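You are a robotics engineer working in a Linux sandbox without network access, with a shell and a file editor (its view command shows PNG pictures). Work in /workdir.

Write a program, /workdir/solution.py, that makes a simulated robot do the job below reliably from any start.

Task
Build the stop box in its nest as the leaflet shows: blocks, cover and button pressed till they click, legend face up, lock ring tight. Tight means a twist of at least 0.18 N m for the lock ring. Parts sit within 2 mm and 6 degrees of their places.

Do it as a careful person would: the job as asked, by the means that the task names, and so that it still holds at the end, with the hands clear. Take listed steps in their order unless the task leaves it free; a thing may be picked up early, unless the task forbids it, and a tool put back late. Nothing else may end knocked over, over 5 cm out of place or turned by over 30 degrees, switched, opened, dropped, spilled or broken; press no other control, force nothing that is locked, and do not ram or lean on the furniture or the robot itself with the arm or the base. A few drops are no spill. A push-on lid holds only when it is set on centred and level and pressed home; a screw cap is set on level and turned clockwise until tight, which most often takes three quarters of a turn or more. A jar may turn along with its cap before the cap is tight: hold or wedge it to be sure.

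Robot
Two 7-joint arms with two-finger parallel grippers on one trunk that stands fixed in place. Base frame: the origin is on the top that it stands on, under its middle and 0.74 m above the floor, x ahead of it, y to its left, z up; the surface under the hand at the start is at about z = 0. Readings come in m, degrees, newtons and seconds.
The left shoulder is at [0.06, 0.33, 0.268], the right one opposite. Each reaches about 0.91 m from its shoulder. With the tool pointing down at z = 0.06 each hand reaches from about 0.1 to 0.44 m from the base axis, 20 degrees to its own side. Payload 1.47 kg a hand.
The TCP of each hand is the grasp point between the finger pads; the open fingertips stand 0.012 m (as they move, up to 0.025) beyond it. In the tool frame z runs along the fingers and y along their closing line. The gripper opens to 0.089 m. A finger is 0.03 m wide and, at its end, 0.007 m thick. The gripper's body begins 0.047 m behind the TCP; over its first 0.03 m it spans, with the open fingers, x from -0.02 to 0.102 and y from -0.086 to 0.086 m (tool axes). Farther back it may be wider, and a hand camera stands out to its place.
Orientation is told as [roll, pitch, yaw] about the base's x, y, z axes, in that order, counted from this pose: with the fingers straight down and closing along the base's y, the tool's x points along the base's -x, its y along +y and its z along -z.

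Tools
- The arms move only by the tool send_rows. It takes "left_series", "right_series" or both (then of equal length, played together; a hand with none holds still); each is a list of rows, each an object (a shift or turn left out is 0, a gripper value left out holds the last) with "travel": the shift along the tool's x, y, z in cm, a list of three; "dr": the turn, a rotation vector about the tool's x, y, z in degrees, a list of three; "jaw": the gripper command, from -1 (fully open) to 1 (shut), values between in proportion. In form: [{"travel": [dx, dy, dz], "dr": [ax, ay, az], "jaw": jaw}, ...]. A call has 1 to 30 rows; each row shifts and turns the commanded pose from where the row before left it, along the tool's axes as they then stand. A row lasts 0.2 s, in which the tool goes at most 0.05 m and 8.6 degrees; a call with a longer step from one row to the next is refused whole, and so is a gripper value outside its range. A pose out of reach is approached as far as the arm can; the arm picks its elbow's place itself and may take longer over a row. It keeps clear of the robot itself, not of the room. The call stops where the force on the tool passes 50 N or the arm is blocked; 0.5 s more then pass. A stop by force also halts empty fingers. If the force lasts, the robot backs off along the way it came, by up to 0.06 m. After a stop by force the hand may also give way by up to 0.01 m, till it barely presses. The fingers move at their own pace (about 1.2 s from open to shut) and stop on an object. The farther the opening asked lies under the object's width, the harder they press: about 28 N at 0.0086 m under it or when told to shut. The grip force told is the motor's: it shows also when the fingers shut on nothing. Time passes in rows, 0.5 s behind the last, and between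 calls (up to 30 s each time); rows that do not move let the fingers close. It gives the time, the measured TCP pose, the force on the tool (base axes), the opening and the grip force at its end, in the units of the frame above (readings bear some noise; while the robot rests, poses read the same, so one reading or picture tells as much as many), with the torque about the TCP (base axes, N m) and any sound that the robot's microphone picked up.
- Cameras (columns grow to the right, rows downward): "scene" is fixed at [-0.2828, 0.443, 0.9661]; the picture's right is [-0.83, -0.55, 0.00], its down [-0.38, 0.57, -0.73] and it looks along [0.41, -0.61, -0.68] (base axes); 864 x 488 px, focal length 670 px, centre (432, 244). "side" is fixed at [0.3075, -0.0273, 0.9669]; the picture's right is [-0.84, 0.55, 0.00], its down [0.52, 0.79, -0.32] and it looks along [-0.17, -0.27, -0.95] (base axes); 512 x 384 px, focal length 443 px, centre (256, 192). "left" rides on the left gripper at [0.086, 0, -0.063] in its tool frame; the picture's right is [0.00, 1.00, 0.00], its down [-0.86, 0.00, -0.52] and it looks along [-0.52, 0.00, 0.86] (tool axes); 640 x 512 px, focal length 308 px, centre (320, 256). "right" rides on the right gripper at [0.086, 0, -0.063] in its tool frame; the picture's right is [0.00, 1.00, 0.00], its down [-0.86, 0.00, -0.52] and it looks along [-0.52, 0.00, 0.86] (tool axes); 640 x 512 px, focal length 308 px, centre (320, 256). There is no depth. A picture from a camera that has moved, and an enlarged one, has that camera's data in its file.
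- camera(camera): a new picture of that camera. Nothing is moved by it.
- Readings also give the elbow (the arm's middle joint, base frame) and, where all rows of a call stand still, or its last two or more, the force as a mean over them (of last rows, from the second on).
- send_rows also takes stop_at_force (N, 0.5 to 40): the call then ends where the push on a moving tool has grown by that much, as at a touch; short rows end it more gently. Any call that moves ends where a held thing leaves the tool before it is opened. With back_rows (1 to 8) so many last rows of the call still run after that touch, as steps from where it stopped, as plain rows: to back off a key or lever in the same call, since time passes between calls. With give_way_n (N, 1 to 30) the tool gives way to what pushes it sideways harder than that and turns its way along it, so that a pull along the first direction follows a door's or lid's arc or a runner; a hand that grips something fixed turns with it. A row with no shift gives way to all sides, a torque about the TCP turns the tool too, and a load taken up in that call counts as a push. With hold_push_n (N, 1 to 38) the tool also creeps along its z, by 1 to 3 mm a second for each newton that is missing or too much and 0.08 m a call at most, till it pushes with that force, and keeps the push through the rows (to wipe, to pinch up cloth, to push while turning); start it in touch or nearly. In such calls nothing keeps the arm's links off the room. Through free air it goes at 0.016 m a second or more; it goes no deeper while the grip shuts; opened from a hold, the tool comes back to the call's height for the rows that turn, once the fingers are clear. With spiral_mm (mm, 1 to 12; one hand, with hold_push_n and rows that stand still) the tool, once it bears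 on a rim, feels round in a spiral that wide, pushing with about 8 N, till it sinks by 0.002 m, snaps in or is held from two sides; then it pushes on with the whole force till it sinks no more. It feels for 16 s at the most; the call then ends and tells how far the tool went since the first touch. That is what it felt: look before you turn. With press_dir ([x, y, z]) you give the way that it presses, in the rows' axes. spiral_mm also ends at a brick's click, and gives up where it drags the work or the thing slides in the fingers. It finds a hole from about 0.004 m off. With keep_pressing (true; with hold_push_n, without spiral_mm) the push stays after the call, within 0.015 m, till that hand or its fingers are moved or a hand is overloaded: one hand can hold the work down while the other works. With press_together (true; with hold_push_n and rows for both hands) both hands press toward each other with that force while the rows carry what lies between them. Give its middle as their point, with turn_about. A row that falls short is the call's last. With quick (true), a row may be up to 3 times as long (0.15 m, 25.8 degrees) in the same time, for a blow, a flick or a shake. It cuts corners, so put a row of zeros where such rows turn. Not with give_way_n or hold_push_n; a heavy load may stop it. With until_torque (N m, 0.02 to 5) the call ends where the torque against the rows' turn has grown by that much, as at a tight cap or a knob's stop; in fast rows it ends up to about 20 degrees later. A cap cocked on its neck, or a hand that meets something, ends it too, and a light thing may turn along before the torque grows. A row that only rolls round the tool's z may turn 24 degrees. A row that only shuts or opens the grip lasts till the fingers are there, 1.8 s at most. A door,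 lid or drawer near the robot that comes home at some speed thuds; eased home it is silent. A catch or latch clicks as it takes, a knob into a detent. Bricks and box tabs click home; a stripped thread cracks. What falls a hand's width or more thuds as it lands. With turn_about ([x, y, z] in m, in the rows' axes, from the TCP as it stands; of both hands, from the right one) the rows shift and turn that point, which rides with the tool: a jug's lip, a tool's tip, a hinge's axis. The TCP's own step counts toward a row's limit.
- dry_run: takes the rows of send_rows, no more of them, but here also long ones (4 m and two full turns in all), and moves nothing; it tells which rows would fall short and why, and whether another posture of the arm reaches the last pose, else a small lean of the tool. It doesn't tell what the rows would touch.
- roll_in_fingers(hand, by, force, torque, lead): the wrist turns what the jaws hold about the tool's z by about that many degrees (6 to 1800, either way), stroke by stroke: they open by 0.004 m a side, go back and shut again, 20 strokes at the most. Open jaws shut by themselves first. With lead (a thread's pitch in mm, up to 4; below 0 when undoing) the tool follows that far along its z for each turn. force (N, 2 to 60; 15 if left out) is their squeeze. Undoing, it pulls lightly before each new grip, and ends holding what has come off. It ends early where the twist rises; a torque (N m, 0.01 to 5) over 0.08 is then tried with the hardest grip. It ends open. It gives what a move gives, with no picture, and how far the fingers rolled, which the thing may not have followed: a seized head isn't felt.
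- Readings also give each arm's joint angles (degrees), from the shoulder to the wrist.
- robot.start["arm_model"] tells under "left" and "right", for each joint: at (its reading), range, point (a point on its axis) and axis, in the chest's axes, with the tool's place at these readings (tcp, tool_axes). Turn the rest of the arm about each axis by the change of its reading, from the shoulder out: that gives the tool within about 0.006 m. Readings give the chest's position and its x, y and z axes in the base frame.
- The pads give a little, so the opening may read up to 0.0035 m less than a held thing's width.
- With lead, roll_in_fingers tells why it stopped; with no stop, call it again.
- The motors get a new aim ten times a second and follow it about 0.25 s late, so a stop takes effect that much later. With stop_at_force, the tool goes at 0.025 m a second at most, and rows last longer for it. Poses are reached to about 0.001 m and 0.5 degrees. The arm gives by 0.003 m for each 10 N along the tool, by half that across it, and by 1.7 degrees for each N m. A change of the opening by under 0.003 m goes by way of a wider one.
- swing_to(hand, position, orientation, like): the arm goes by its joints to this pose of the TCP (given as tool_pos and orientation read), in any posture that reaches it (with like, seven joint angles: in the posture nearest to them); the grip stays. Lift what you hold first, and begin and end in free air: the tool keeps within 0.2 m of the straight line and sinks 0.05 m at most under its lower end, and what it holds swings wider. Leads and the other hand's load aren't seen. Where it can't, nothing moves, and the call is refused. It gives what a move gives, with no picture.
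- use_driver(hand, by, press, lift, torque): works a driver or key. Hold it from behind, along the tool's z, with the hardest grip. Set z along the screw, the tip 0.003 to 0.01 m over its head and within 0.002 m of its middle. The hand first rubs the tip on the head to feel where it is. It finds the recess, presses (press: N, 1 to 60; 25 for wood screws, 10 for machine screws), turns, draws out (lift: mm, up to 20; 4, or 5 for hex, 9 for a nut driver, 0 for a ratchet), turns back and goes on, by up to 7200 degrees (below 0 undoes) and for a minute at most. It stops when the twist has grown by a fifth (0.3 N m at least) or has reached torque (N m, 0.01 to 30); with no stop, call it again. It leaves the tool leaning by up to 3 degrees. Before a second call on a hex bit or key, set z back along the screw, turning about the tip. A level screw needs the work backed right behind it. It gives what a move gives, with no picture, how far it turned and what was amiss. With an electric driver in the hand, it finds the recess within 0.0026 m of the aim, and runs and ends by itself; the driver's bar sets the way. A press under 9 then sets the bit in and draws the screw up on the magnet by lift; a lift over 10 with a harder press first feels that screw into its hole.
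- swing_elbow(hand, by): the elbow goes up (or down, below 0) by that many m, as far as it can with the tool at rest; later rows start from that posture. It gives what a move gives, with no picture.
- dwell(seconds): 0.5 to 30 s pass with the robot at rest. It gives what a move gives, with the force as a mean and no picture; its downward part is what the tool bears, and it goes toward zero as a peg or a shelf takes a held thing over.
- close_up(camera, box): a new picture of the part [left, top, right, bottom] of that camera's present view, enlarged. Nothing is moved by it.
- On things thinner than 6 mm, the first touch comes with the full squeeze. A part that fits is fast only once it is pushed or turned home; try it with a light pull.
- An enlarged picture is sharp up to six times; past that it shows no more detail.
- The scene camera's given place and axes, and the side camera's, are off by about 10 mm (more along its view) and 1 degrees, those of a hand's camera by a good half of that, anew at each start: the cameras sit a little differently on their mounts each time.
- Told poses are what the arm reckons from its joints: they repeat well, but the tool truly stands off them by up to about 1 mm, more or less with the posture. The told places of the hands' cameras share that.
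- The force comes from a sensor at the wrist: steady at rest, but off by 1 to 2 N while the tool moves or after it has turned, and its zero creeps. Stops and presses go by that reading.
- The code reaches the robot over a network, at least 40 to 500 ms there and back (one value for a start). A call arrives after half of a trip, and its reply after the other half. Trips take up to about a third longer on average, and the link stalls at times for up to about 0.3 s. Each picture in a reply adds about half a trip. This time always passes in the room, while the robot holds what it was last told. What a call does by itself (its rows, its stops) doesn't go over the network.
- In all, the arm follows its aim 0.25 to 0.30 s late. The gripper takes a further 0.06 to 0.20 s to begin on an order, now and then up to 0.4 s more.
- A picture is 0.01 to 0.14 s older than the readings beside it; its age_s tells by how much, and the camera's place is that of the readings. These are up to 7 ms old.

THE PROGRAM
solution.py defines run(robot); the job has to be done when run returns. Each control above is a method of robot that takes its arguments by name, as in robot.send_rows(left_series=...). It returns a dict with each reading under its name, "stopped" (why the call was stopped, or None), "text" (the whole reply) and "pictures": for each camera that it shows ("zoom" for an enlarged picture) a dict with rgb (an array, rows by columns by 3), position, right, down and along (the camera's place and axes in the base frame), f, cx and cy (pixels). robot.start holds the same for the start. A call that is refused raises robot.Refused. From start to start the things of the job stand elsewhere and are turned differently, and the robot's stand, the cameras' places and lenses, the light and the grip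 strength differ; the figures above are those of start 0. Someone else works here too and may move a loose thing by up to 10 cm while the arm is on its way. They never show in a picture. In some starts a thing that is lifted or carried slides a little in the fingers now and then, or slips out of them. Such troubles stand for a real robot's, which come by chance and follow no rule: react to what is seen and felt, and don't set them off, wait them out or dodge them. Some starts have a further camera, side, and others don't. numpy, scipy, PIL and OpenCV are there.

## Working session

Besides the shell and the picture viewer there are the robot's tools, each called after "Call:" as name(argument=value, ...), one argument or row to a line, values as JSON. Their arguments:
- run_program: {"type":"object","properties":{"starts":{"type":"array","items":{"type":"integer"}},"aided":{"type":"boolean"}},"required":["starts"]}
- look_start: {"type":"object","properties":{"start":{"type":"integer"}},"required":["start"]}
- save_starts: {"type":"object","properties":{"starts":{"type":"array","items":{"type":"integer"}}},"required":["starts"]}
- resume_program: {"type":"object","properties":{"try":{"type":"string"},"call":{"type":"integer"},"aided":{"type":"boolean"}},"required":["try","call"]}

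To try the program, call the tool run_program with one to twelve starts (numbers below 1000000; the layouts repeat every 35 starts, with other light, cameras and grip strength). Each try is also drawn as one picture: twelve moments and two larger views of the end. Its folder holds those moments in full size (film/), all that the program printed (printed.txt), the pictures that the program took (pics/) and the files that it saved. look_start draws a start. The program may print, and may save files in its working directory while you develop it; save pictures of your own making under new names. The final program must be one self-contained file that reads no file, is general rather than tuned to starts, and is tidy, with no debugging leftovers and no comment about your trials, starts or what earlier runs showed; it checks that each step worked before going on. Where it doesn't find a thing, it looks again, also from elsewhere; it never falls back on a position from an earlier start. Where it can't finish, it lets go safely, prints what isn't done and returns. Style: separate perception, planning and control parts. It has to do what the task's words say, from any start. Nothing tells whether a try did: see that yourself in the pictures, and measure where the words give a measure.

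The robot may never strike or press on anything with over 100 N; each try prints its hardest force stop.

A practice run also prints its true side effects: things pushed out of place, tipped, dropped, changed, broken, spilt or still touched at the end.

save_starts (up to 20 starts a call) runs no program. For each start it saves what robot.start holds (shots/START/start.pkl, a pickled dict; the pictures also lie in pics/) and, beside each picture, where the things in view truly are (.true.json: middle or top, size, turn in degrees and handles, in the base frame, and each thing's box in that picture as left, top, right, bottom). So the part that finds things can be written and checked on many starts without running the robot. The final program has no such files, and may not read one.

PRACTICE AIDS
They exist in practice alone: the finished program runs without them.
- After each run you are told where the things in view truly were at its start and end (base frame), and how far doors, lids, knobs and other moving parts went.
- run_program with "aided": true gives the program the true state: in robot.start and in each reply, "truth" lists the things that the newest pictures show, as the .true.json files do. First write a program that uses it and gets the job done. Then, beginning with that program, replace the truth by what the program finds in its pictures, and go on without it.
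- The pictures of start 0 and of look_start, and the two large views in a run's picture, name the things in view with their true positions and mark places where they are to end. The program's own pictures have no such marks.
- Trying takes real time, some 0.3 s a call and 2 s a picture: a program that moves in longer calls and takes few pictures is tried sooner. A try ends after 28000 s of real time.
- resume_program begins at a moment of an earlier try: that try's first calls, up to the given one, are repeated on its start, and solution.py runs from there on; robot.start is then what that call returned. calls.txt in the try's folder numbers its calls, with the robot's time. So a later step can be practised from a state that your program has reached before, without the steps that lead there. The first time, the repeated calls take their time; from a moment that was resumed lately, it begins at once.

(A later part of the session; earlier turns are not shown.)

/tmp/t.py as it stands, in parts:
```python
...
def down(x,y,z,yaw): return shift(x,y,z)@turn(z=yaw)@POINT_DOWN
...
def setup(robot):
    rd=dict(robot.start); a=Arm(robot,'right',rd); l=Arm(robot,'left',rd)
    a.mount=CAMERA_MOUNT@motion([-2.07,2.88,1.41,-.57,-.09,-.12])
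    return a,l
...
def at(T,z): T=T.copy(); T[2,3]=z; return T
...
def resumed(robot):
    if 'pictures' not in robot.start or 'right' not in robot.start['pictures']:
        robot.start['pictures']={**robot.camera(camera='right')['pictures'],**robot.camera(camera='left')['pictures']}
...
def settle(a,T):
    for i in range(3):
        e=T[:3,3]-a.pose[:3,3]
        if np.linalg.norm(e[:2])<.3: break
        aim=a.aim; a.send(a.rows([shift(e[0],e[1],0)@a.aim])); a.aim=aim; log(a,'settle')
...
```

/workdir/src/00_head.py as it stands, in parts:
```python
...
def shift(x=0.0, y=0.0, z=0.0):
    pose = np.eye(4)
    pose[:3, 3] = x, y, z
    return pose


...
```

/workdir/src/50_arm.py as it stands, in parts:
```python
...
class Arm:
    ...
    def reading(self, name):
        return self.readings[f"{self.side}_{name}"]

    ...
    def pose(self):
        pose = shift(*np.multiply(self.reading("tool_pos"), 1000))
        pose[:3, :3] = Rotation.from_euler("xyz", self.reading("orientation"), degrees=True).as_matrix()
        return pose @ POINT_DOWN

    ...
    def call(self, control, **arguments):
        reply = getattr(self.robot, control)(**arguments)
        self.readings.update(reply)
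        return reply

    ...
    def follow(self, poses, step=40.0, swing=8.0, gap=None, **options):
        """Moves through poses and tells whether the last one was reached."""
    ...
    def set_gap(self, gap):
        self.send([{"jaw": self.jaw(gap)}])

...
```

```bash
cd /workdir && cat dev/exp_common.py dev/common.py dev/devlib.py dev/show.py dev/build.sh; for i in 3 4 5 6 7; do echo "#### e$i"; cat dev/e$i.py; done
```

```text
import pickle
np.set_printoptions(precision=2,suppress=True,linewidth=170)
def down(x,y,z,yaw): return shift(x,y,z)@turn(z=yaw)@POINT_DOWN
def keep(v,name):
    pickle.dump(dict(rgb=v.rgb,f=v.focal,cx=v.centre[0]+.5,cy=v.centre[1]+.5,tool=v.tool,gap=v.gap),open(name+'.pkl','wb'))
def log(a,tag):
    r=a.readings; extra=[l for l in r['text'].split('\n') if not any(l.startswith(k) for k in('left_','right_','chest','t:','right joints','left joints'))]
    print(tag,'t',r['t'],a.pose[:3,3],a.reading('orientation'),'err',a.pose[:3,3]-a.aim[:3,3],'F',a.force,'T',a.reading('torque'),'gap %.1f'%a.gap,a.reading('grip_force'),'J',a.reading('joint angles'),extra)
def setup(robot):
    rd=dict(robot.start); a=Arm(robot,'right',rd); l=Arm(robot,'left',rd)
    a.mount=CAMERA_MOUNT@motion([-2.07,2.88,1.41,-.57,-.09,-.12])
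    return a,l
def see(a,solid,T0,ch,tag,radius=35,reaches=(3,2,1.2,.7,.4)):
    v=a.look(moved(T0,solid.middle),radius); keep(v,tag)
    f=lambda x:T0@motion([x[0],x[1],0,0,0,x[2]])
    x,sh=fit_edges([Sight(v,solid,lambda x:inverse(v.pose)@f(x),ch)],[3,3,5],reaches)
    print('see',tag,x,sh,'drift',a.drifts[-1]); return f(x)
def inhand(a,solid,G,ch,tag,radius=35):
    v=a.look(moved(a.pose@G,solid.middle),radius); keep(v,tag)
    c=moved(G,solid.middle); f=lambda x:shift(*c)@motion(x)@shift(*-c)@G
    x,sh=fit_edges([Sight(v,solid,lambda x:inverse(a.mount)@f(x),ch)],[2,1,2,1,3,1],[2,1.2,.7,.4])
    print('inhand',tag,x,sh); return f(x)
B=shift(283.84+.5,-366.21-.5,0)@turn(z=-90.16)
def up(a,z): T=a.aim.copy(); T[2,3]=z; return T
def at(T,z): T=T.copy(); T[2,3]=z; return T
def go(a,T,z=130,**k):
    a.follow([up(a,max(z,a.aim[2,3])),at(T,max(z,T[2,3])),T],**k); log(a,'go')
def resumed(robot):
    if 'pictures' not in robot.start or 'right' not in robot.start['pictures']:
        robot.start['pictures']={**robot.camera(camera='right')['pictures'],**robot.camera(camera='left')['pictures']}
def truth(r):
    for t in r.get('truth',[]):
        if not any(k in t['name'] for k in('leaflet','joint','brake','goggles')): print('   ',t['name'],t['centre'],t['yaw'],t['tilt'],t['foot_top_z'])
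def swing(a,T,like=None):
    e=Rotation.from_matrix((T@POINT_DOWN)[:3,:3]).as_euler('xyz',degrees=True)
    k=dict(like=list(like)) if like is not None else {}
    r=a.call('swing_to',hand=a.side,position=(T[:3,3]/1000).tolist(),orientation=e.tolist(),**k); a.aim=T; return r
def dry(a,poses):
    rows=a.rows(poses,1e9,179)
    return a.robot.dry_run(**{a.side+'_series':rows})
def fly(a,T,z=150,gap=None):
    if a.pose[2,3]<z-3: a.follow([up(a,z)],gap=gap)
    elif gap is not None: a.set_gap(gap)
    H=at(T,max(z,T[2,3])); ok=a.swing(H,a.chain.posture(H)); log(a,'swing %s'%ok); assert ok
    if T[2,3]<z: a.follow([T]); log(a,'down')
def settle(a,T):
    for i in range(3):
        e=T[:3,3]-a.pose[:3,3]
        if np.linalg.norm(e[:2])<.3: break
        aim=a.aim; a.send(a.rows([shift(e[0],e[1],0)@a.aim])); a.aim=aim; log(a,'settle')
def pick(a,solid,T,g,ch,name,gap,radius,hover=60):
    fly(a,shift(z=hover)@T@g,150,gap=gap)
    r=a.call('camera',camera='right')
    for t in r['truth']:
        if name in t['name'] and np.hypot(t['centre'][0]*1000-T[0,3],t['centre'][1]*1000-T[1,3])>3:
            T=T.copy(); T[:2,3]=np.array(t['centre'][:2])*1000; print('moved',T[:3,3]); fly(a,shift(z=hover)@T@g,100)
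    T=see(a,solid,T,ch,name,radius)
    a.follow([shift(z=20)@T@g,T@g],step=10); log(a,'at')
    a.set_gap(0); log(a,'shut')
    G=inverse(a.pose)@T
    a.follow([shift(z=50)@a.aim],step=15); log(a,'lift')
    v=a.look(moved(a.pose@G,solid.middle),radius); keep(v,name+'_held')
    f=lambda x:shift(*x)@G
    x,sh=fit_edges([Sight(v,solid,lambda x:inverse(a.mount)@f(x),ch)],[2,.5,1],[2,1.2,.7,.4]); print('inhand',x,sh)
    return f(x)
def brief(a):
    r=a.call('camera',camera=a.side)
    print('    ',[(t['name'].split()[-1],t['centre'],t['yaw'],t['tilt'],t['foot_top_z']) for t in r['truth'] if any(k in t['name'] for k in('lock','legend','base','box cover','button'))])
import json,glob,pickle,sys,numpy as np,cv2
def load(s):
    d=pickle.load(open(f'/workdir/shots/{s}/start.pkl','rb'))
    th={}
    for f in glob.glob(f'/workdir/shots/{s}/pics/*.true.json'):
        for t in json.load(open(f))['things']:
            th[(t['name'],tuple(t['centre']))]=t
    return d,[th[k] for k in sorted(th)]
def save(name,rgb): cv2.imwrite('/workdir/tmp/'+name,cv2.cvtColor(np.ascontiguousarray(rgb),cv2.COLOR_RGB2BGR))
def montage(ims,cols,size=None):
    if size: ims=[cv2.resize(i,size,interpolation=cv2.INTER_AREA if i.shape[1]>size[0] else cv2.INTER_CUBIC) for i in ims]
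    h=max(i.shape[0] for i in ims); w=max(i.shape[1] for i in ims)
    rows=(len(ims)+cols-1)//cols
    M=np.zeros((rows*h,cols*w,3),np.uint8)
    for k,i in enumerate(ims): M[k//cols*h:k//cols*h+i.shape[0],k%cols*w:k%cols*w+i.shape[1]]=i
    return M
import glob
from common import *
np.set_printoptions(precision=2,suppress=True,linewidth=170)
for _f in sorted(glob.glob('/workdir/src/[0-9]*.py')): exec(compile(open(_f).read(),_f,'exec'))
def pic_tool(p):
    T=np.eye(4); u,_,vt=np.linalg.svd(np.column_stack([p['right'],p['down'],p['along']])); T[:3,:3]=u@vt; T[:3,3]=np.array(p['position'])*1000
    return T@inverse(CAMERA_MOUNT)
def draw(v,items,flip=True):
    im=np.ascontiguousarray(v.rgb.copy())
    for solid,pose,*scr in items:
        e=v.edges(solid,pose,*scr)
        for u,o in zip(e.pixels,e.outline): cv2.circle(im,tuple(np.round(u*16).astype(int)),14,(255,0,255) if o else (0,255,255),-1,cv2.LINE_AA,4)
    return im[::-1,::-1] if flip else im
import sys
from common import *
run=sys.argv[1]; cols=int(sys.argv[2])
ims=[pickle.load(open(f'/workdir/runs/{run}/{n}.pkl','rb'))['rgb'][::-1,::-1] for n in sys.argv[3:]]
save('o.png',montage(ims,cols,(480,384)))
#!/bin/bash
# build.sh [tail.py]
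cd /workdir; cat src/[0-9]*.py $1 > solution.py; python3 -m py_compile solution.py
#### e3
def run(robot):
    a,l=setup(robot)
    l.follow([up(l,340),down(400,250,340,0)])
    go(a,down(284,-366,200,90),250)
    r=a.call('swing_elbow',hand='right',by=.3); log(a,'elbow'); print(a.reading('elbow'))
    swing(a,down(284,-366,200,90),[-9,-20,0,160,0,40,81]); log(a,'swing');print(a.reading('elbow'))
    a.follow([down(284,-366,200,180),down(284,-366,200,270)]); log(a,'turn');print(a.reading('elbow'))
    r=a.call('swing_elbow',hand='right',by=.3); log(a,'elbow'); print(a.reading('elbow'))
    a.follow([down(284,-366,200,180),down(284,-366,200,90)]); log(a,'turn');print(a.reading('elbow'))
    swing(a,down(284,-366,200,270),[-9,-20,0,160,0,40,-99]); log(a,'swing');print(a.reading('elbow'))
    a.send([{}]*5); log(a,'wait')
    swing(a,down(284,-330,200,180),[0,-20,0,160,0,40,0]); log(a,'swing');print(a.reading('elbow'))
    a.follow([down(284,-330,130,180)]); log(a,'down')
    r=dry(a,[down(260,-330,40,180)]); print(r)
    for rad in (200,180,160,140,120,104):
      for z in (25,50):
        for yaw in (180,100):
          for tilt in (0,15,30,45):
            T=shift(60+rad,-330,z)@turn(y=tilt)@turn(z=yaw)@POINT_DOWN
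            r=dry(a,[shift(60+rad+20,-330,z+80)@turn(y=tilt)@turn(z=yaw)@POINT_DOWN,T])
            print(rad,z,yaw,tilt,r['text'])
            if 'every row' in r['text']: break
#### e4
def settle(a,T):
    for i in range(3):
        e=T[:3,3]-a.pose[:3,3]
        if np.linalg.norm(e[:2])<.3: break
        aim=a.aim; a.send(a.rows([shift(e[0],e[1],0)@a.aim])); a.aim=aim; log(a,'settle')
def pick(a,solid,T,g,ch,name,gap,radius,hover=60):
    fly(a,shift(z=hover)@T@g,150,gap=gap)
    r=a.call('camera',camera='right')
    for t in r['truth']:
        if name in t['name'] and np.hypot(t['centre'][0]*1000-T[0,3],t['centre'][1]*1000-T[1,3])>3:
            T=T.copy(); T[:2,3]=np.array(t['centre'][:2])*1000; print('moved',T[:3,3]); fly(a,shift(z=hover)@T@g,100)
    T=see(a,solid,T,ch,name,radius)
    a.follow([shift(z=20)@T@g,T@g],step=10); log(a,'at')
    a.set_gap(0); log(a,'shut')
    G=inverse(a.pose)@T
    a.follow([shift(z=50)@a.aim],step=15); log(a,'lift')
    v=a.look(moved(a.pose@G,solid.middle),radius); keep(v,name+'_held')
    f=lambda x:shift(*x)@G
    x,sh=fit_edges([Sight(v,solid,lambda x:inverse(a.mount)@f(x),ch)],[2,.5,1],[2,1.2,.7,.4]); print('inhand',x,sh)
    return f(x)
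def run(robot):
    resumed(robot); a,l=setup(robot)
    base=B@shift(-1.05,-.97)
    G=shift(-.4,0.1,31.8)@POINT_DOWN
    goal=base@shift(0,0,30)@turn(z=180); T=goal@inverse(G); print('goal',T[:3,3])
    fly(a,shift(z=40)@T,150); keep(a.look(moved(goal,(0,0,20)),70),'cover_above')
    a.follow([shift(z=12)@T],step=10); log(a,'above'); settle(a,shift(z=12)@T)
    a.follow([shift(z=-2)@T],step=2,stop_at_force=4); log(a,'touch')
    for f in (6,10,15,20,30):
        r=a.send([{}]*4,hold_push_n=f); a.aim=a.pose; log(a,'push%d'%f)
        if 'snap' in r['text']: break
    r=a.send([{}]*4,hold_push_n=3); a.aim=a.pose; log(a,'ease')
    a.set_gap(88); log(a,'open')
    a.follow([shift(z=70)@a.aim],step=15); log(a,'lift')
    truth(a.call('camera',camera='right'))
    C=see(a,COVER,goal,HUE,'cover_on',55)
    # legend
    T=shift(308,-60,16)@turn(z=90)
    G=pick(a,LEGEND,T,shift(0,0,-2+1+fingertip(58))@POINT_DOWN,HUE,'legend',80,42)
    goal=C@shift(0,0,32); T=goal@inverse(G); print('goal',T[:3,3])
    fly(a,shift(z=40)@T,150); keep(a.look(moved(goal,(0,0,25)),50),'legend_above')
    a.follow([shift(z=20)@T],step=10); log(a,'above'); settle(a,shift(z=20)@T); keep(a.look(moved(goal,(0,0,15)),40),'legend_above2')
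    a.follow([shift(z=-2)@T],step=2,stop_at_force=3); log(a,'touch')
    a.set_gap(70); log(a,'open')
    a.follow([shift(z=70)@a.aim],step=15); log(a,'lift')
    truth(a.call('camera',camera='right')); keep(a.look(moved(goal,(0,0,5)),45),'legend_on')
    # ring
    T=shift(346,-152,0)@turn(z=120)
    G=pick(a,RING,T,shift(0,0,2.5+1+fingertip(32))@POINT_DOWN,BRIGHTNESS,'ring',55,25)
    goal=C@shift(0,0,35); T=goal@inverse(G); print('goal',T[:3,3])
    fly(a,shift(z=35)@T,150); keep(a.look(moved(goal,(0,0,25)),35),'ring_above')
    a.follow([shift(z=16)@T],step=10); log(a,'above'); settle(a,shift(z=16)@T); keep(a.look(moved(goal,(0,0,15)),35),'ring_above2')
    a.follow([shift(z=-2)@T],step=2,stop_at_force=3); log(a,'touch')
    keep(a.look(moved(goal,(0,0,12)),35),'ring_touch'); truth(a.call('camera',camera='right'))
    a.send([{}]*4,hold_push_n=4); a.aim=a.pose; log(a,'push')
#### e5
import time
def run(robot):
    resumed(robot); a,l=setup(robot)
    for i in range(3):
        a.set_gap(30); log(a,'shut')
        r=a.send([{'dr':[0,0,24],'travel':[0,0,.01]}]*7,until_torque=0.08); log(a,'turn'); brief(a)
        a.set_gap(42); log(a,'open'); brief(a)
        if 'torque' in r['text'].split('chest axes')[-1] or r['stopped']: break
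        a.send([{'dr':[0,0,-24]}]*7); log(a,'back')
    H=down(283.5,-366.1,95.5,150); a.aim=a.pose; a.follow([H]); a.swing(H,a.chain.posture(H)); log(a,'start')
    a.set_gap(0); log(a,'shut')
    for i in range(14):
        r=a.send([{'dr':[0,0,2]}]*1+[{}]); log(a,'step')
        if 'pop' in r['text'] or 'crack' in r['text'] or a.reading('torque')[2]>.8: break
    brief(a)
    a.set_gap(42); log(a,'open'); brief(a)
#### e6
def run(robot):
    resumed(robot); a,l=setup(robot)
    T=shift(166,-233,0)@turn(z=42)
    tilt=20
    g=shift(0,0,16.5)@turn(y=tilt)@turn(z=180)@shift(0,0,1+fingertip(40)-10)@POINT_DOWN
    hover=T@g@shift(z=-60)
    a.follow([up(a,150)],gap=70)
    H=T@g@shift(z=-110); print(a.chain.posture(H)); print(a.swing(H,a.chain.posture(H))); log(a,'swing')
    print(dry(a,[T@g])['text'])
    a.follow([hover]); log(a,'hover')
    T=see(a,BUTTON,T,HUE,'button',30)
    a.follow([T@g@shift(z=-20),T@g],step=10); log(a,'at')
    a.set_gap(0); log(a,'shut')
    G=inverse(a.pose)@T
    a.follow([shift(20,20,50)@a.aim],step=15); log(a,'lift'); brief(a)
    keep(a.look(moved(a.pose@G,BUTTON.middle),30),'tilted')
    S=shift(300,-220,0)@turn(z=25); P=S@inverse(G)
    H=shift(z=60)@P; a.swing(H,a.chain.posture(H)); log(a,'swing')
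    a.follow([shift(z=6)@P],step=15); a.follow([shift(z=-3)@P],step=2,stop_at_force=3); log(a,'touch')
    a.set_gap(60); a.follow([shift(z=60)@a.aim]); brief(a)
    G=pick(a,BUTTON,S@turn(z=90),shift(0,0,9+1+fingertip(40))@POINT_DOWN,HUE,'button',65,30)
    goal=shift(283.5,-366.1,77)@turn(z=90); T=goal@inverse(G); print('goal',T[:3,3])
    fly(a,shift(z=35)@T,160); keep(a.look(moved(goal,(0,0,25)),35),'button_above')
    a.follow([shift(z=17)@T],step=10); log(a,'above'); settle(a,shift(z=17)@T); keep(a.look(moved(goal,(0,0,15)),35),'button_above2')
    a.follow([shift(z=-6)@T],step=2,stop_at_force=3); log(a,'touch'); brief(a)
    for f in (6,10,15,20,30):
        r=a.send([{}]*4,hold_push_n=f); a.aim=a.pose; log(a,'push%d'%f); brief(a)
        if 'snap' in r['text']: break
    r=a.send([{}]*4,hold_push_n=3); a.aim=a.pose; log(a,'ease')
    a.set_gap(60); log(a,'open')
    a.follow([shift(z=70)@a.aim],step=15); log(a,'lift'); truth(a.call('camera',camera='right'))
    keep(a.look(moved(goal,(0,0,0)),60),'button_on')
#### e7
def run(robot):
    resumed(robot); a,l=setup(robot)
    T=down(283.5,-366.1,106+25,90)
    fly(a,shift(z=8)@T,160,gap=0)
    a.follow([shift(z=-4)@T],step=1,stop_at_force=1.5); log(a,'touch'); brief(a)
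    for f in (3,6,10,15,20,30):
        r=a.send([{}]*4,hold_push_n=f); a.aim=a.pose; log(a,'push%d'%f); brief(a)
    a.follow([shift(z=50)@a.aim]); log(a,'lift'); brief(a)
    # light pull on the button
    T=down(283.5,-366.1,78+33,90)
    fly(a,T,160,gap=60); a.set_gap(0); log(a,'shut'); brief(a)
    for i in range(6):
        a.follow([shift(z=1)@a.aim]); log(a,'pull'); brief(a)
    a.follow([shift(z=-6)@a.aim],step=1,stop_at_force=3); log(a,'down'); brief(a)
```

View /workdir/start0/pics/000_scene.png

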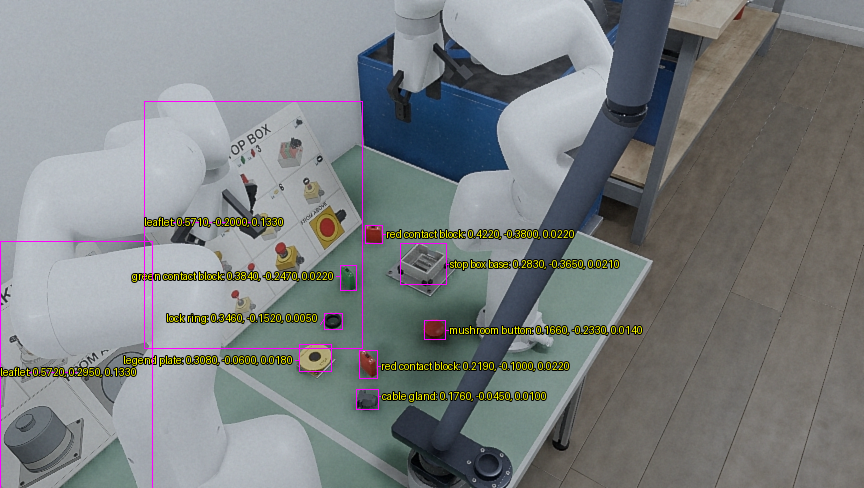

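```bash
cd /workdir && cat runs/016_start0/printed.txt | cut -c1-330 | tail -45; cat runs/016_start0/calls.txt | tail -40 | cut -c1-160; ls runs/016_start0 runs/005_start0 runs/004_start0
```

```text
[ 42.27 -33.54  -0.03 161.7    0.07  71.84   0.22]
True
swing t 330.2 [ 197.2 -204.4  133.1] [0.1, -19.9, -137.7] err [-0.27  0.26  0.24] F [0.3 0.9 0.2] T [-0.12, 0.03, 0.02] gap 69.7 0.1 J [41.3, -33.7, 1.3, 161.7, 0.6, 71.9, -0.4] []
every row is in reach
hover t 331.2 [ 184.8 -215.8   85.9] [0.0, -20.0, -137.9] err [0.04 0.3  0.03] F [0.6 1.  0.5] T [-0.1, 0.05, 0.01] gap 70.0 0.2 J [41.0, -30.6, 1.5, 168.7, 0.9, 62.0, -0.5] []
see button [-1.11 -1.2  -0.48] [np.float64(0.87248322147651)] drift [-0.61  0.43  0.2 ]
at t 333.6 [ 169.6 -231.7   29.4] [0.0, -20.1, -138.4] err [ 0.08 -0.2  -0.09] F [0.3 1.  0.4] T [-0.11, 0.03, 0.03] gap 69.7 0.1 J [40.5, -22.1, 1.7, 175.6, 1.0, 46.6, -0.5] []
shut t 335.2 [ 169.6 -231.8   29.5] [0.0, -20.0, -138.4] err [ 0.08 -0.3   0.01] F [0.3 0.7 0.8] T [-0.11, 0.04, 0.03] gap 39.2 27.5 J [40.4, -22.2, 1.7, 175.6, 1.0, 46.6, -0.5] []
lift t 336.6 [ 189.6 -211.4   80. ] [0.0, -20.0, -138.4] err [0.08 0.1  0.51] F [ 0.2  1.  -0.2] T [-0.12, 0.02, 0.03] gap 39.2 28.3 J [40.5, -27.8, 2.0, 168.0, 1.2, 59.8, -0.3] []
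     [('plate', [0.283, -0.365, 0.064], -91.0, 0, [0.062, 0.065]), ('cover', [0.283, -0.365, 0.06], 89.0, 0, [0.029, 0.09]), ('ring', [0.283, -0.365, 0.07], -12.0, 0, [0.065, 0.075]), ('button', [0.187, -0.213, 0.065], 140.0, 0, [0.051, 0.079]), ('base', [0.283, -0.365, 0.021], -91.0, 0, [0.006, 0.036])]
swing t 338.6 [ 303.9 -218.4   89.7] [0.1, -20.2, -154.9] err [-0.38 -0.09  0.2 ] F [0.4 0.5 0.1] T [-0.05, 0.05, 0.01] gap 39.2 27.7 J [24.1, -8.8, 0.7, 150.0, -0.2, 59.1, -0.3] []
touch t 342.5 [ 304.6 -217.9   29.7] [0.0, -19.9, -154.8] err [0. 0. 0.] F [0.1 0.1 0.4] T [0.01, 0.02, 0.01] gap 39.2 28.0 J [23.8, 1.4, 0.9, 152.1, -0.2, 46.4, -0.2] ["stopped in row 5 (right hand): the force on the tool changed by as much as was asked; the commanded pose now lies on the row's line, as far along as the tool go
     [('plate', [0.283, -0.365, 0.064], -91.0, 0, [0.062, 0.065]), ('cover', [0.283, -0.365, 0.06], 89.0, 0, [0.029, 0.09]), ('ring', [0.283, -0.365, 0.07], -12.0, 0, [0.065, 0.075]), ('button', [0.301, -0.219, 0.014], 124.0, 0, [0.0, 0.028]), ('base', [0.283, -0.365, 0.021], -91.0, 0, [0.006, 0.036])]
swing True t 348.5 [ 300.3 -220.   150.2] [0.1, -0.2, 114.9] err [0.3 0.  0.2] F [ 0.2  0.  -0.4] T [0.01, 0.03, 0.0] gap 64.8 0.1 J [22.9, -37.1, 1.6, 162.7, 1.4, 54.5, 88.5] []
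down t 349.4 [ 300.1 -220.5   93.1] [0.2, -0.2, 115.0] err [ 0.1  -0.5   0.28] F [-0.1 -0.2 -0.3] T [0.04, -0.01, 0.0] gap 64.8 0.0 J [22.5, -28.2, 2.2, 167.8, 2.0, 40.6, 88.0] []
see button [ 0.45 -2.11 -0.13] [np.float64(0.9928571428571429)] drift [-0.58  0.78 -0.26]
at t 351.6 [ 302.1 -218.9   32.7] [0.2, -0.3, 115.0] err [ 0.38 -0.19 -0.12] F [-0.3 -0.2 -0.4] T [0.04, -0.04, 0.0] gap 64.8 0.0 J [22.1, -12.7, 2.9, 169.9, 2.3, 23.0, 87.8] []
shut t 353.6 [ 301.9 -218.6   33.4] [0.1, 0.1, 115.0] err [0.18 0.11 0.58] F [-0.2 -0.2  0.3] T [0.04, 0.01, 0.0] gap 39.2 26.7 J [21.9, -13.0, 3.4, 170.0, 1.6, 23.1, 88.7] []
lift t 354.9 [ 301.9 -218.6   83.7] [0.0, 0.2, 115.0] err [0.18 0.11 0.88] F [-0.6 -0.2 -0.3] T [0.03, -0.08, 0.01] gap 39.2 27.6 J [21.9, -25.8, 3.4, 168.2, 2.2, 37.6, 88.3] []
inhand [-0.6  -0.07 -0.62] [np.float64(0.9747899159663865)]
goal [ 283.64 -366.68  109.78]
swing True t 357.5 [ 284.2 -366.7  160.5] [0.0, 0.1, 90.1] err [ 0.56 -0.02  0.5 ] F [-0.1 -0.2 -0.6] T [0.05, 0.0, 0.0] gap 39.2 27.7 J [-8.7, -49.2, -0.4, 167.1, -0.5, 62.1, 81.1] []
down t 358.3 [ 283.9 -366.9  145.1] [0.0, 0.1, 90.2] err [ 0.26 -0.22  0.32] F [-0.1 -0.6 -0.3] T [0.11, -0.02, 0.0] gap 39.2 27.4 J [-8.8, -47.8, -0.5, 169.1, -0.5, 58.7, 81.0] []
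above t 359.3 [ 283.8 -366.4  127.7] [0.1, 0.1, 90.3] err [0.16 0.28 0.92] F [ 0.  -0.7 -0.5] T [0.12, 0.01, 0.01] gap 39.2 27.5 J [-8.8, -45.6, -0.4, 171.2, -0.5, 54.5, 80.9] []
settle t 360.1 [ 283.8 -366.4  127.4] [0.1, 0.1, 90.3] err [0.16 0.28 0.62] F [ 0.  -0.7 -0.3] T [0.11, 0.01, 0.01] gap 39.2 27.2 J [-8.8, -45.6, -0.4, 171.2, -0.5, 54.4, 80.9] []
settle t 360.9 [ 282.9 -367.1  127.2] [0.0, 0.1, 90.2] err [-0.74 -0.42  0.42] F [-0.2 -0.3 -0.3] T [0.06, -0.03, 0.01] gap 39.2 27.4 J [-8.9, -45.8, -0.5, 171.3, -0.5, 54.6, 80.8] []
settle t 361.7 [ 283.8 -366.4  127. ] [0.1, 0.1, 90.3] err [0.16 0.28 0.22] F [ 0.  -0.5 -0.5] T [0.09, 0.01, -0.01] gap 39.2 27.4 J [-8.8, -45.5, -0.4, 171.2, -0.5, 54.4, 80.9] []
touch t 363.3 [ 284.  -366.5  122.5] [0.1, 0.1, 90.3] err [0. 0. 0.] F [-0.8  0.5  0.7] T [0.03, -0.01, 0.0] gap 39.2 27.1 J [-8.9, -44.7, -0.3, 171.7, -0.4, 53.1, 80.9] ["stopped in row 5 (right hand): the force on the tool changed by as much as was asked; the commanded pose now lies on the row's line, as far along as the tool 
     [('plate', [0.283, -0.365, 0.064], -91.0, 0, [0.062, 0.065]), ('cover', [0.283, -0.365, 0.06], 89.0, 0, [0.029, 0.09]), ('ring', [0.283, -0.365, 0.07], -12.0, 0, [0.065, 0.075]), ('button', [0.284, -0.366, 0.103], 99.0, 0, [0.089, 0.117]), ('base', [0.283, -0.365, 0.021], -91.0, 0, [0.006, 0.036])]
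push6 t 364.8 [ 284.2 -366.1  121.8] [0.2, 0.0, 90.3] err [0. 0. 0.] F [-3.2  1.4  6. ] T [0.1, 0.11, 0.01] gap 39.2 27.4 J [-8.8, -44.5, -0.4, 171.6, -0.3, 53.0, 80.8] []
     [('plate', [0.284, -0.365, 0.064], -91.0, 0, [0.062, 0.065]), ('cover', [0.283, -0.365, 0.06], 90.0, 0, [0.029, 0.09]), ('ring', [0.283, -0.365, 0.07], -12.0, 0, [0.065, 0.075]), ('button', [0.284, -0.366, 0.102], 99.0, 0, [0.088, 0.116]), ('base', [0.283, -0.365, 0.021], -90.0, 0, [0.006, 0.036])]
push10 t 366.4 [ 284.1 -366.8  117.1] [0.2, 0.0, 90.3] err [0. 0. 0.] F [-1.   0.9 -1. ] T [0.03, -0.01, 0.01] gap 39.2 27.1 J [-8.9, -43.8, -0.4, 172.1, -0.4, 51.8, 80.8] []
     [('plate', [0.284, -0.366, 0.064], -90.0, 0, [0.062, 0.066]), ('cover', [0.284, -0.366, 0.06], 90.0, 0, [0.029, 0.091]), ('ring', [0.284, -0.366, 0.07], -11.0, 0, [0.065, 0.076]), ('button', [0.284, -0.366, 0.098], 99.0, 0, [0.084, 0.112]), ('base', [0.283, -0.365, 0.021], -90.0, 0, [0.006, 0.037])]
push15 t 367.9 [ 284.2 -365.9  111.3] [0.2, 0.0, 90.3] err [0. 0. 0.] F [-5.9  4.1 12.9] T [0.08, 0.25, -0.02] gap 39.2 26.8 J [-8.9, -42.7, -0.2, 172.7, -0.3, 50.3, 80.8] ['heard: snap, pop']
     [('plate', [0.284, -0.366, 0.063], -90.0, 0, [0.062, 0.065]), ('cover', [0.284, -0.366, 0.059], 90.0, 0, [0.029, 0.09]), ('ring', [0.284, -0.366, 0.07], -11.0, 0, [0.065, 0.075]), ('button', [0.284, -0.366, 0.092], 99.0, 0, [0.078, 0.106]), ('base', [0.283, -0.365, 0.021], -90.0, 0, [0.006, 0.036])]
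ease t 369.3 [ 284.  -365.8  111.4] [0.2, 0.1, 90.2] err [0. 0. 0.] F [-1.5  0.6  0.6] T [0.04, 0.02, -0.01] gap 39.2 27.3 J [-8.9, -42.9, -0.2, 172.7, -0.3, 50.3, 80.9] []
open t 370.5 [ 284.7 -366.9  110.3] [0.2, 0.1, 90.3] err [ 0.7 -1.1 -1.1] F [-0.2  0.  -0.3] T [0.02, -0.02, 0.0] gap 59.9 0.0 J [-9.1, -42.5, -0.2, 172.7, -0.4, 49.9, 80.7] []
lift t 372.1 [ 283.9 -366.7  181.1] [0.1, 0.1, 90.2] err [-0.1 -0.9 -0.3] F [-0.1  0.1 -0.1] T [0.0, -0.01, 0.0] gap 59.9 0.0 J [-9.3, -50.8, 0.1, 164.3, 0.0, 66.5, 80.6] []
    cable gland [0.283, -0.41, 0.025] -90.0 2 [0.014, 0.036]
    legend plate [0.284, -0.366, 0.063] -91.0 0 [0.062, 0.065]
    stop box cover [0.284, -0.366, 0.06] 90.0 0 [0.029, 0.09]
    lock ring [0.284, -0.366, 0.07] -11.0 0 [0.065, 0.075]
    mushroom button [0.284, -0.366, 0.092] 99.0 0 [0.078, 0.106]
    stop box base [0.283, -0.365, 0.021] -90.0 0 [0.006, 0.036]
268 336.6 s send_rows
269 336.6 s camera
270 336.7 s close_up
271 338.6 s swing_to
272 340.8 s send_rows
273 342.5 s send_rows
274 343.7 s send_rows
275 344.7 s send_rows
276 344.8 s camera
277 345.9 s send_rows
278 348.5 s swing_to
279 349.4 s send_rows
280 349.5 s camera
281 349.6 s close_up
282 351.6 s send_rows
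283 353.6 s send_rows
284 354.9 s send_rows
285 355.0 s close_up
286 356.1 s send_rows
287 357.5 s swing_to
288 358.3 s send_rows
289 358.3 s close_up
290 359.3 s send_rows
291 360.1 s send_rows
292 360.9 s send_rows
293 361.7 s send_rows
294 361.8 s close_up
295 363.3 s send_rows
296 363.4 s camera
297 364.8 s send_rows
298 364.9 s camera
299 366.4 s send_rows
300 366.4 s camera
301 367.9 s send_rows
302 367.9 s camera
303 369.3 s send_rows
304 370.5 s send_rows
305 372.1 s send_rows
306 372.1 s camera
307 372.2 s close_up
runs/004_start0:
calls.txt
film
film.png
g-1.pkl
g-1.png
g0.pkl
g0.png
g1.pkl
g1.png
g2.pkl
g2.png
g3.pkl
g3.png
own-1.pkl
own-1.png
own0.pkl
own0.png
own1.pkl
own1.png
pics
printed.txt
solution.py

runs/005_start0:
base0.pkl
base0.png
base1.pkl
base1.png
base2.pkl
base2.png
base3.pkl
base3.png
base4.pkl
base4.png
base5.pkl
base5.png
base6.pkl
base6.png
base7.pkl
base7.png
base8.pkl
base8.png
button0.pkl
button0.png
button1.pkl
button1.png
calls.txt
cover0.pkl
cover0.png
cover1.pkl
cover1.png
cover2.pkl
cover2.png
cover3.pkl
cover3.png
film
film.png
gland0.pkl
gland0.png
gland1.pkl
gland1.png
gland2.pkl
gland2.png
gland3.pkl
gland3.png
gland4.pkl
gland4.png
gland5.pkl
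gland5.png
green0.pkl
green0.png
green1.pkl
green1.png
green2.pkl
green2.png
green3.pkl
green3.png
legend0.pkl
legend0.png
legend1.pkl
legend1.png
legend2.pkl
legend2.png
pics
printed.txt
ring0.pkl
ring0.png
ring1.pkl
ring1.png
solution.py

runs/016_start0:
button.pkl
button_above.pkl
button_above2.pkl
button_held.pkl
button_on.pkl
calls.txt
film
film.png
pics
printed.txt
solution.py
tilted.pkl
```

```bash
cd /workdir/dev && cat > e8.py <<'EOF'
def slog(a,tag):
    r=a.readings; extra=[l[:70] for l in r['text'].split('\n') if l.startswith(('heard','stopped'))]
    print(tag,'t',r['t'],a.pose[:3,3],'F',a.force,'T',a.reading('torque'),'gap %.1f'%a.gap,extra)
def br(a):
    r=a.call('camera',camera=a.side)
    print('        ',[(t['name'].split()[-1],[round(c*1000,1) for c in t['centre']],t['tilt'],[round(c*1000,1) for c in t['foot_top_z']]) for t in r['truth'] if any(k in t['name'] for k in('base','box cover','button'))])
def run(robot):
    resumed(robot); a,l=setup(robot); slog(a,'start'); br(a)
    for dx,dy in ((283.0,-365.7),(282.4,-365.2),(283.0,-365.0),(282.4,-366)):
        T=down(dx,dy,126,90); a.follow([T]); settle(a,T)
        ok=a.follow([at(a.aim,116)],step=2,stop_at_force=3); slog(a,'down %s'%ok); br(a)
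        if ok: break
    a.set_gap(50); slog(a,'open'); br(a)
    a.follow([at(a.aim,145)],step=15); a.set_gap(0); br(a)
    a.follow([at(a.aim,137)],step=15)
    for f in (2,3,3,3,4,4):
        a.follow([at(a.aim,122)],step=1,stop_at_force=f); slog(a,'press%d'%f); br(a)
        if 'snap' in a.readings['text']: break
    a.follow([at(a.aim,150)],step=15); slog(a,'lift'); br(a)
    T=down(283,-365.7,78+33,90); a.set_gap(60); a.follow([T],step=15); a.set_gap(0); slog(a,'shut'); br(a)
    a.follow([shift(z=4)@a.aim],step=1); slog(a,'pull'); br(a)
    a.follow([shift(z=-4)@a.aim],step=1); slog(a,'back'); br(a)
    for i in range(10):
        a.follow([shift(x=.6)@a.aim]); slog(a,'side'); br(a)
        if 'pop' in a.readings['text']: break
    a.follow([T]); slog(a,'back'); br(a)
    for h in (1.5,3,6,10,16,25):
        a.follow([shift(z=h)@T],step=3); slog(a,'up %g'%h); br(a)
        a.follow([shift(z=-4)@T],step=2,stop_at_force=8); slog(a,'down'); br(a)
        if 'snap' in a.readings['text']: break
    a.set_gap(60); slog(a,'open'); br(a)
    a.follow([at(a.aim,170)],step=15)
EOF
cat exp_common.py e8.py > /tmp/t.py; ./build.sh /tmp/t.py
```

```text
(no output)
```

Call:
resume_program(
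  try="016_start0",
  call=294,
  aided=true,
)

```text
start 0: the program ran to its end; ended at 422 s after 86 calls; force stops 0; side effects: none; picture: runs/018_start0/film.png
truly, at the start (base frame, m): cable gland middle [0.176, -0.045, 0.01], turned -157.0 degrees; legend plate middle [0.308, -0.06, 0.018], turned -90.0 degrees; stop box cover middle [0.198, -0.572, 0.031], turned 65.0 degrees; lock ring middle [0.346, -0.152, 0.005], turned 32.0 degrees; mushroom button middle [0.166, -0.233, 0.014], turned 140.0 degrees; red contact block middle [0.219, -0.1, 0.022], turned 74.0 degrees; green contact block middle [0.384, -0.247, 0.022], turned 71.0 degrees; red contact block middle [0.422, -0.38, 0.022], turned -62.0 degrees; leaflet middle [0.571, -0.2, 0.133], turned -89.0 degrees; stop box base middle [0.283, -0.365, 0.021], turned -90.0 degrees; worn brake disc middle [0.233, 0.09, 0.008], turned -80.0 degrees; leaflet middle [0.572, 0.295, 0.133], turned -90.0 degrees
truly, at the end (base frame, m): cable gland middle [0.283, -0.41, 0.025], turned -90.0 degrees; legend plate middle [0.283, -0.365, 0.064], turned -90.0 degrees; stop box cover middle [0.283, -0.365, 0.06], turned 90.0 degrees; lock ring middle [0.283, -0.365, 0.07], turned -11.0 degrees; mushroom button middle [0.283, -0.366, 0.093], turned 101.0 degrees; stop box base middle [0.283, -0.365, 0.021], turned -90.0 degrees; joint cover middle [0.273, 0.225, 0.083], turned -90.0 degrees; leaflet middle [0.572, 0.295, 0.133], turned -90.0 degrees; leaflet middle [0.571, -0.2, 0.133], turned -89.0 degrees; worn brake disc middle [0.233, 0.09, 0.008], turned -80.0 degrees
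0])]
up 6 t 405.2 [ 282.6 -365.5  115.5] F [-2.   0.3 -1.6] T [0.09, 0.28, -0.07] gap 39.2 []
         [('cover', [283.0, -365.0, 64.0], 0, [34.0, 95.0]), ('button', [283.0, -365.0, 98.0], 1, [84.0, 112.0]), ('base', [283.0, -365.0, 26.0], 0, [11.0, 41.0])]
down t 407.1 [ 283.4 -365.6  111. ] F [-1.3  0.   0.4] T [0.09, 0.26, 0.0] gap 39.2 ['stopped in row 5 (right hand): the force on the tool changed by as muc']
         [('cover', [283.0, -365.0, 60.0], 0, [29.0, 90.0]), ('button', [283.0, -365.0, 93.0], 0, [79.0, 108.0]), ('base', [283.0, -365.0, 21.0], 0, [6.0, 36.0])]
up 10 t 408.6 [ 282.2 -365.5  120.9] F [ 0.   0.1 -1.9] T [-0.02, 0.0, 0.02] gap 39.2 []
         [('cover', [283.0, -365.0, 70.0], 1, [39.0, 101.0]), ('button', [282.0, -365.0, 103.0], 1, [89.0, 118.0]), ('base', [283.0, -365.0, 31.0], 1, [16.0, 47.0])]
down t 410.0 [ 282.8 -365.5  119.9] F [-0.5  0.5 -2.4] T [-0.05, 0.04, -0.01] gap 39.2 ['stopped in row 4 (right hand): the force on the tool changed by as muc']
         [('cover', [283.0, -365.0, 69.0], 1, [38.0, 100.0]), ('button', [283.0, -365.0, 102.0], 1, [88.0, 117.0]), ('base', [283.0, -365.0, 30.0], 1, [15.0, 46.0])]
up 16 t 411.3 [ 283.  -365.7  127.2] F [ 0.2  0.2 -2.2] T [-0.03, 0.04, 0.0] gap 39.2 []
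         [('cover', [283.0, -365.0, 76.0], 0, [45.0, 107.0]), ('button', [283.0, -365.0, 110.0], 0, [96.0, 124.0]), ('base', [283.0, -365.0, 37.0], 0, [22.0, 53.0])]
down t 413.3 [ 283.2 -365.3  120.3] F [ 0.2  0.  -1.9] T [0.01, 0.03, 0.0] gap 39.2 ['stopped in row 7 (right hand): the force on the tool changed by as muc']
         [('cover', [283.0, -365.0, 69.0], 0, [39.0, 100.0]), ('button', [283.0, -365.0, 103.0], 0, [89.0, 117.0]), ('base', [283.0, -365.0, 31.0], 0, [16.0, 46.0])]
up 25 t 415.2 [ 283.1 -366.2  135.9] F [ 0.1  0.  -2.3] T [0.01, 0.01, 0.0] gap 39.2 []
         [('cover', [283.0, -365.0, 85.0], 0, [54.0, 116.0]), ('button', [283.0, -366.0, 118.0], 0, [104.0, 133.0]), ('base', [283.0, -365.0, 46.0], 0, [31.0, 62.0])]
down t 418.8 [ 284.  -366.4  110.6] F [-1.9  1.   4.4] T [-0.02, 0.21, -0.01] gap 39.2 []
         [('cover', [283.0, -365.0, 60.0], 0, [29.0, 90.0]), ('button', [284.0, -366.0, 93.0], 0, [79.0, 107.0]), ('base', [283.0, -365.0, 21.0], 0, [6.0, 36.0])]
open t 420.5 [ 283.7 -366.3  110.7] F [ 0.2 -0.1  0.3] T [0.0, 0.02, 0.0] gap 59.9 []
         [('cover', [283.0, -365.0, 60.0], 0, [29.0, 90.0]), ('button', [283.0, -366.0, 93.0], 0, [79.0, 107.0]), ('base', [283.0, -365.0, 21.0], 0, [6.0, 36.0])]
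```

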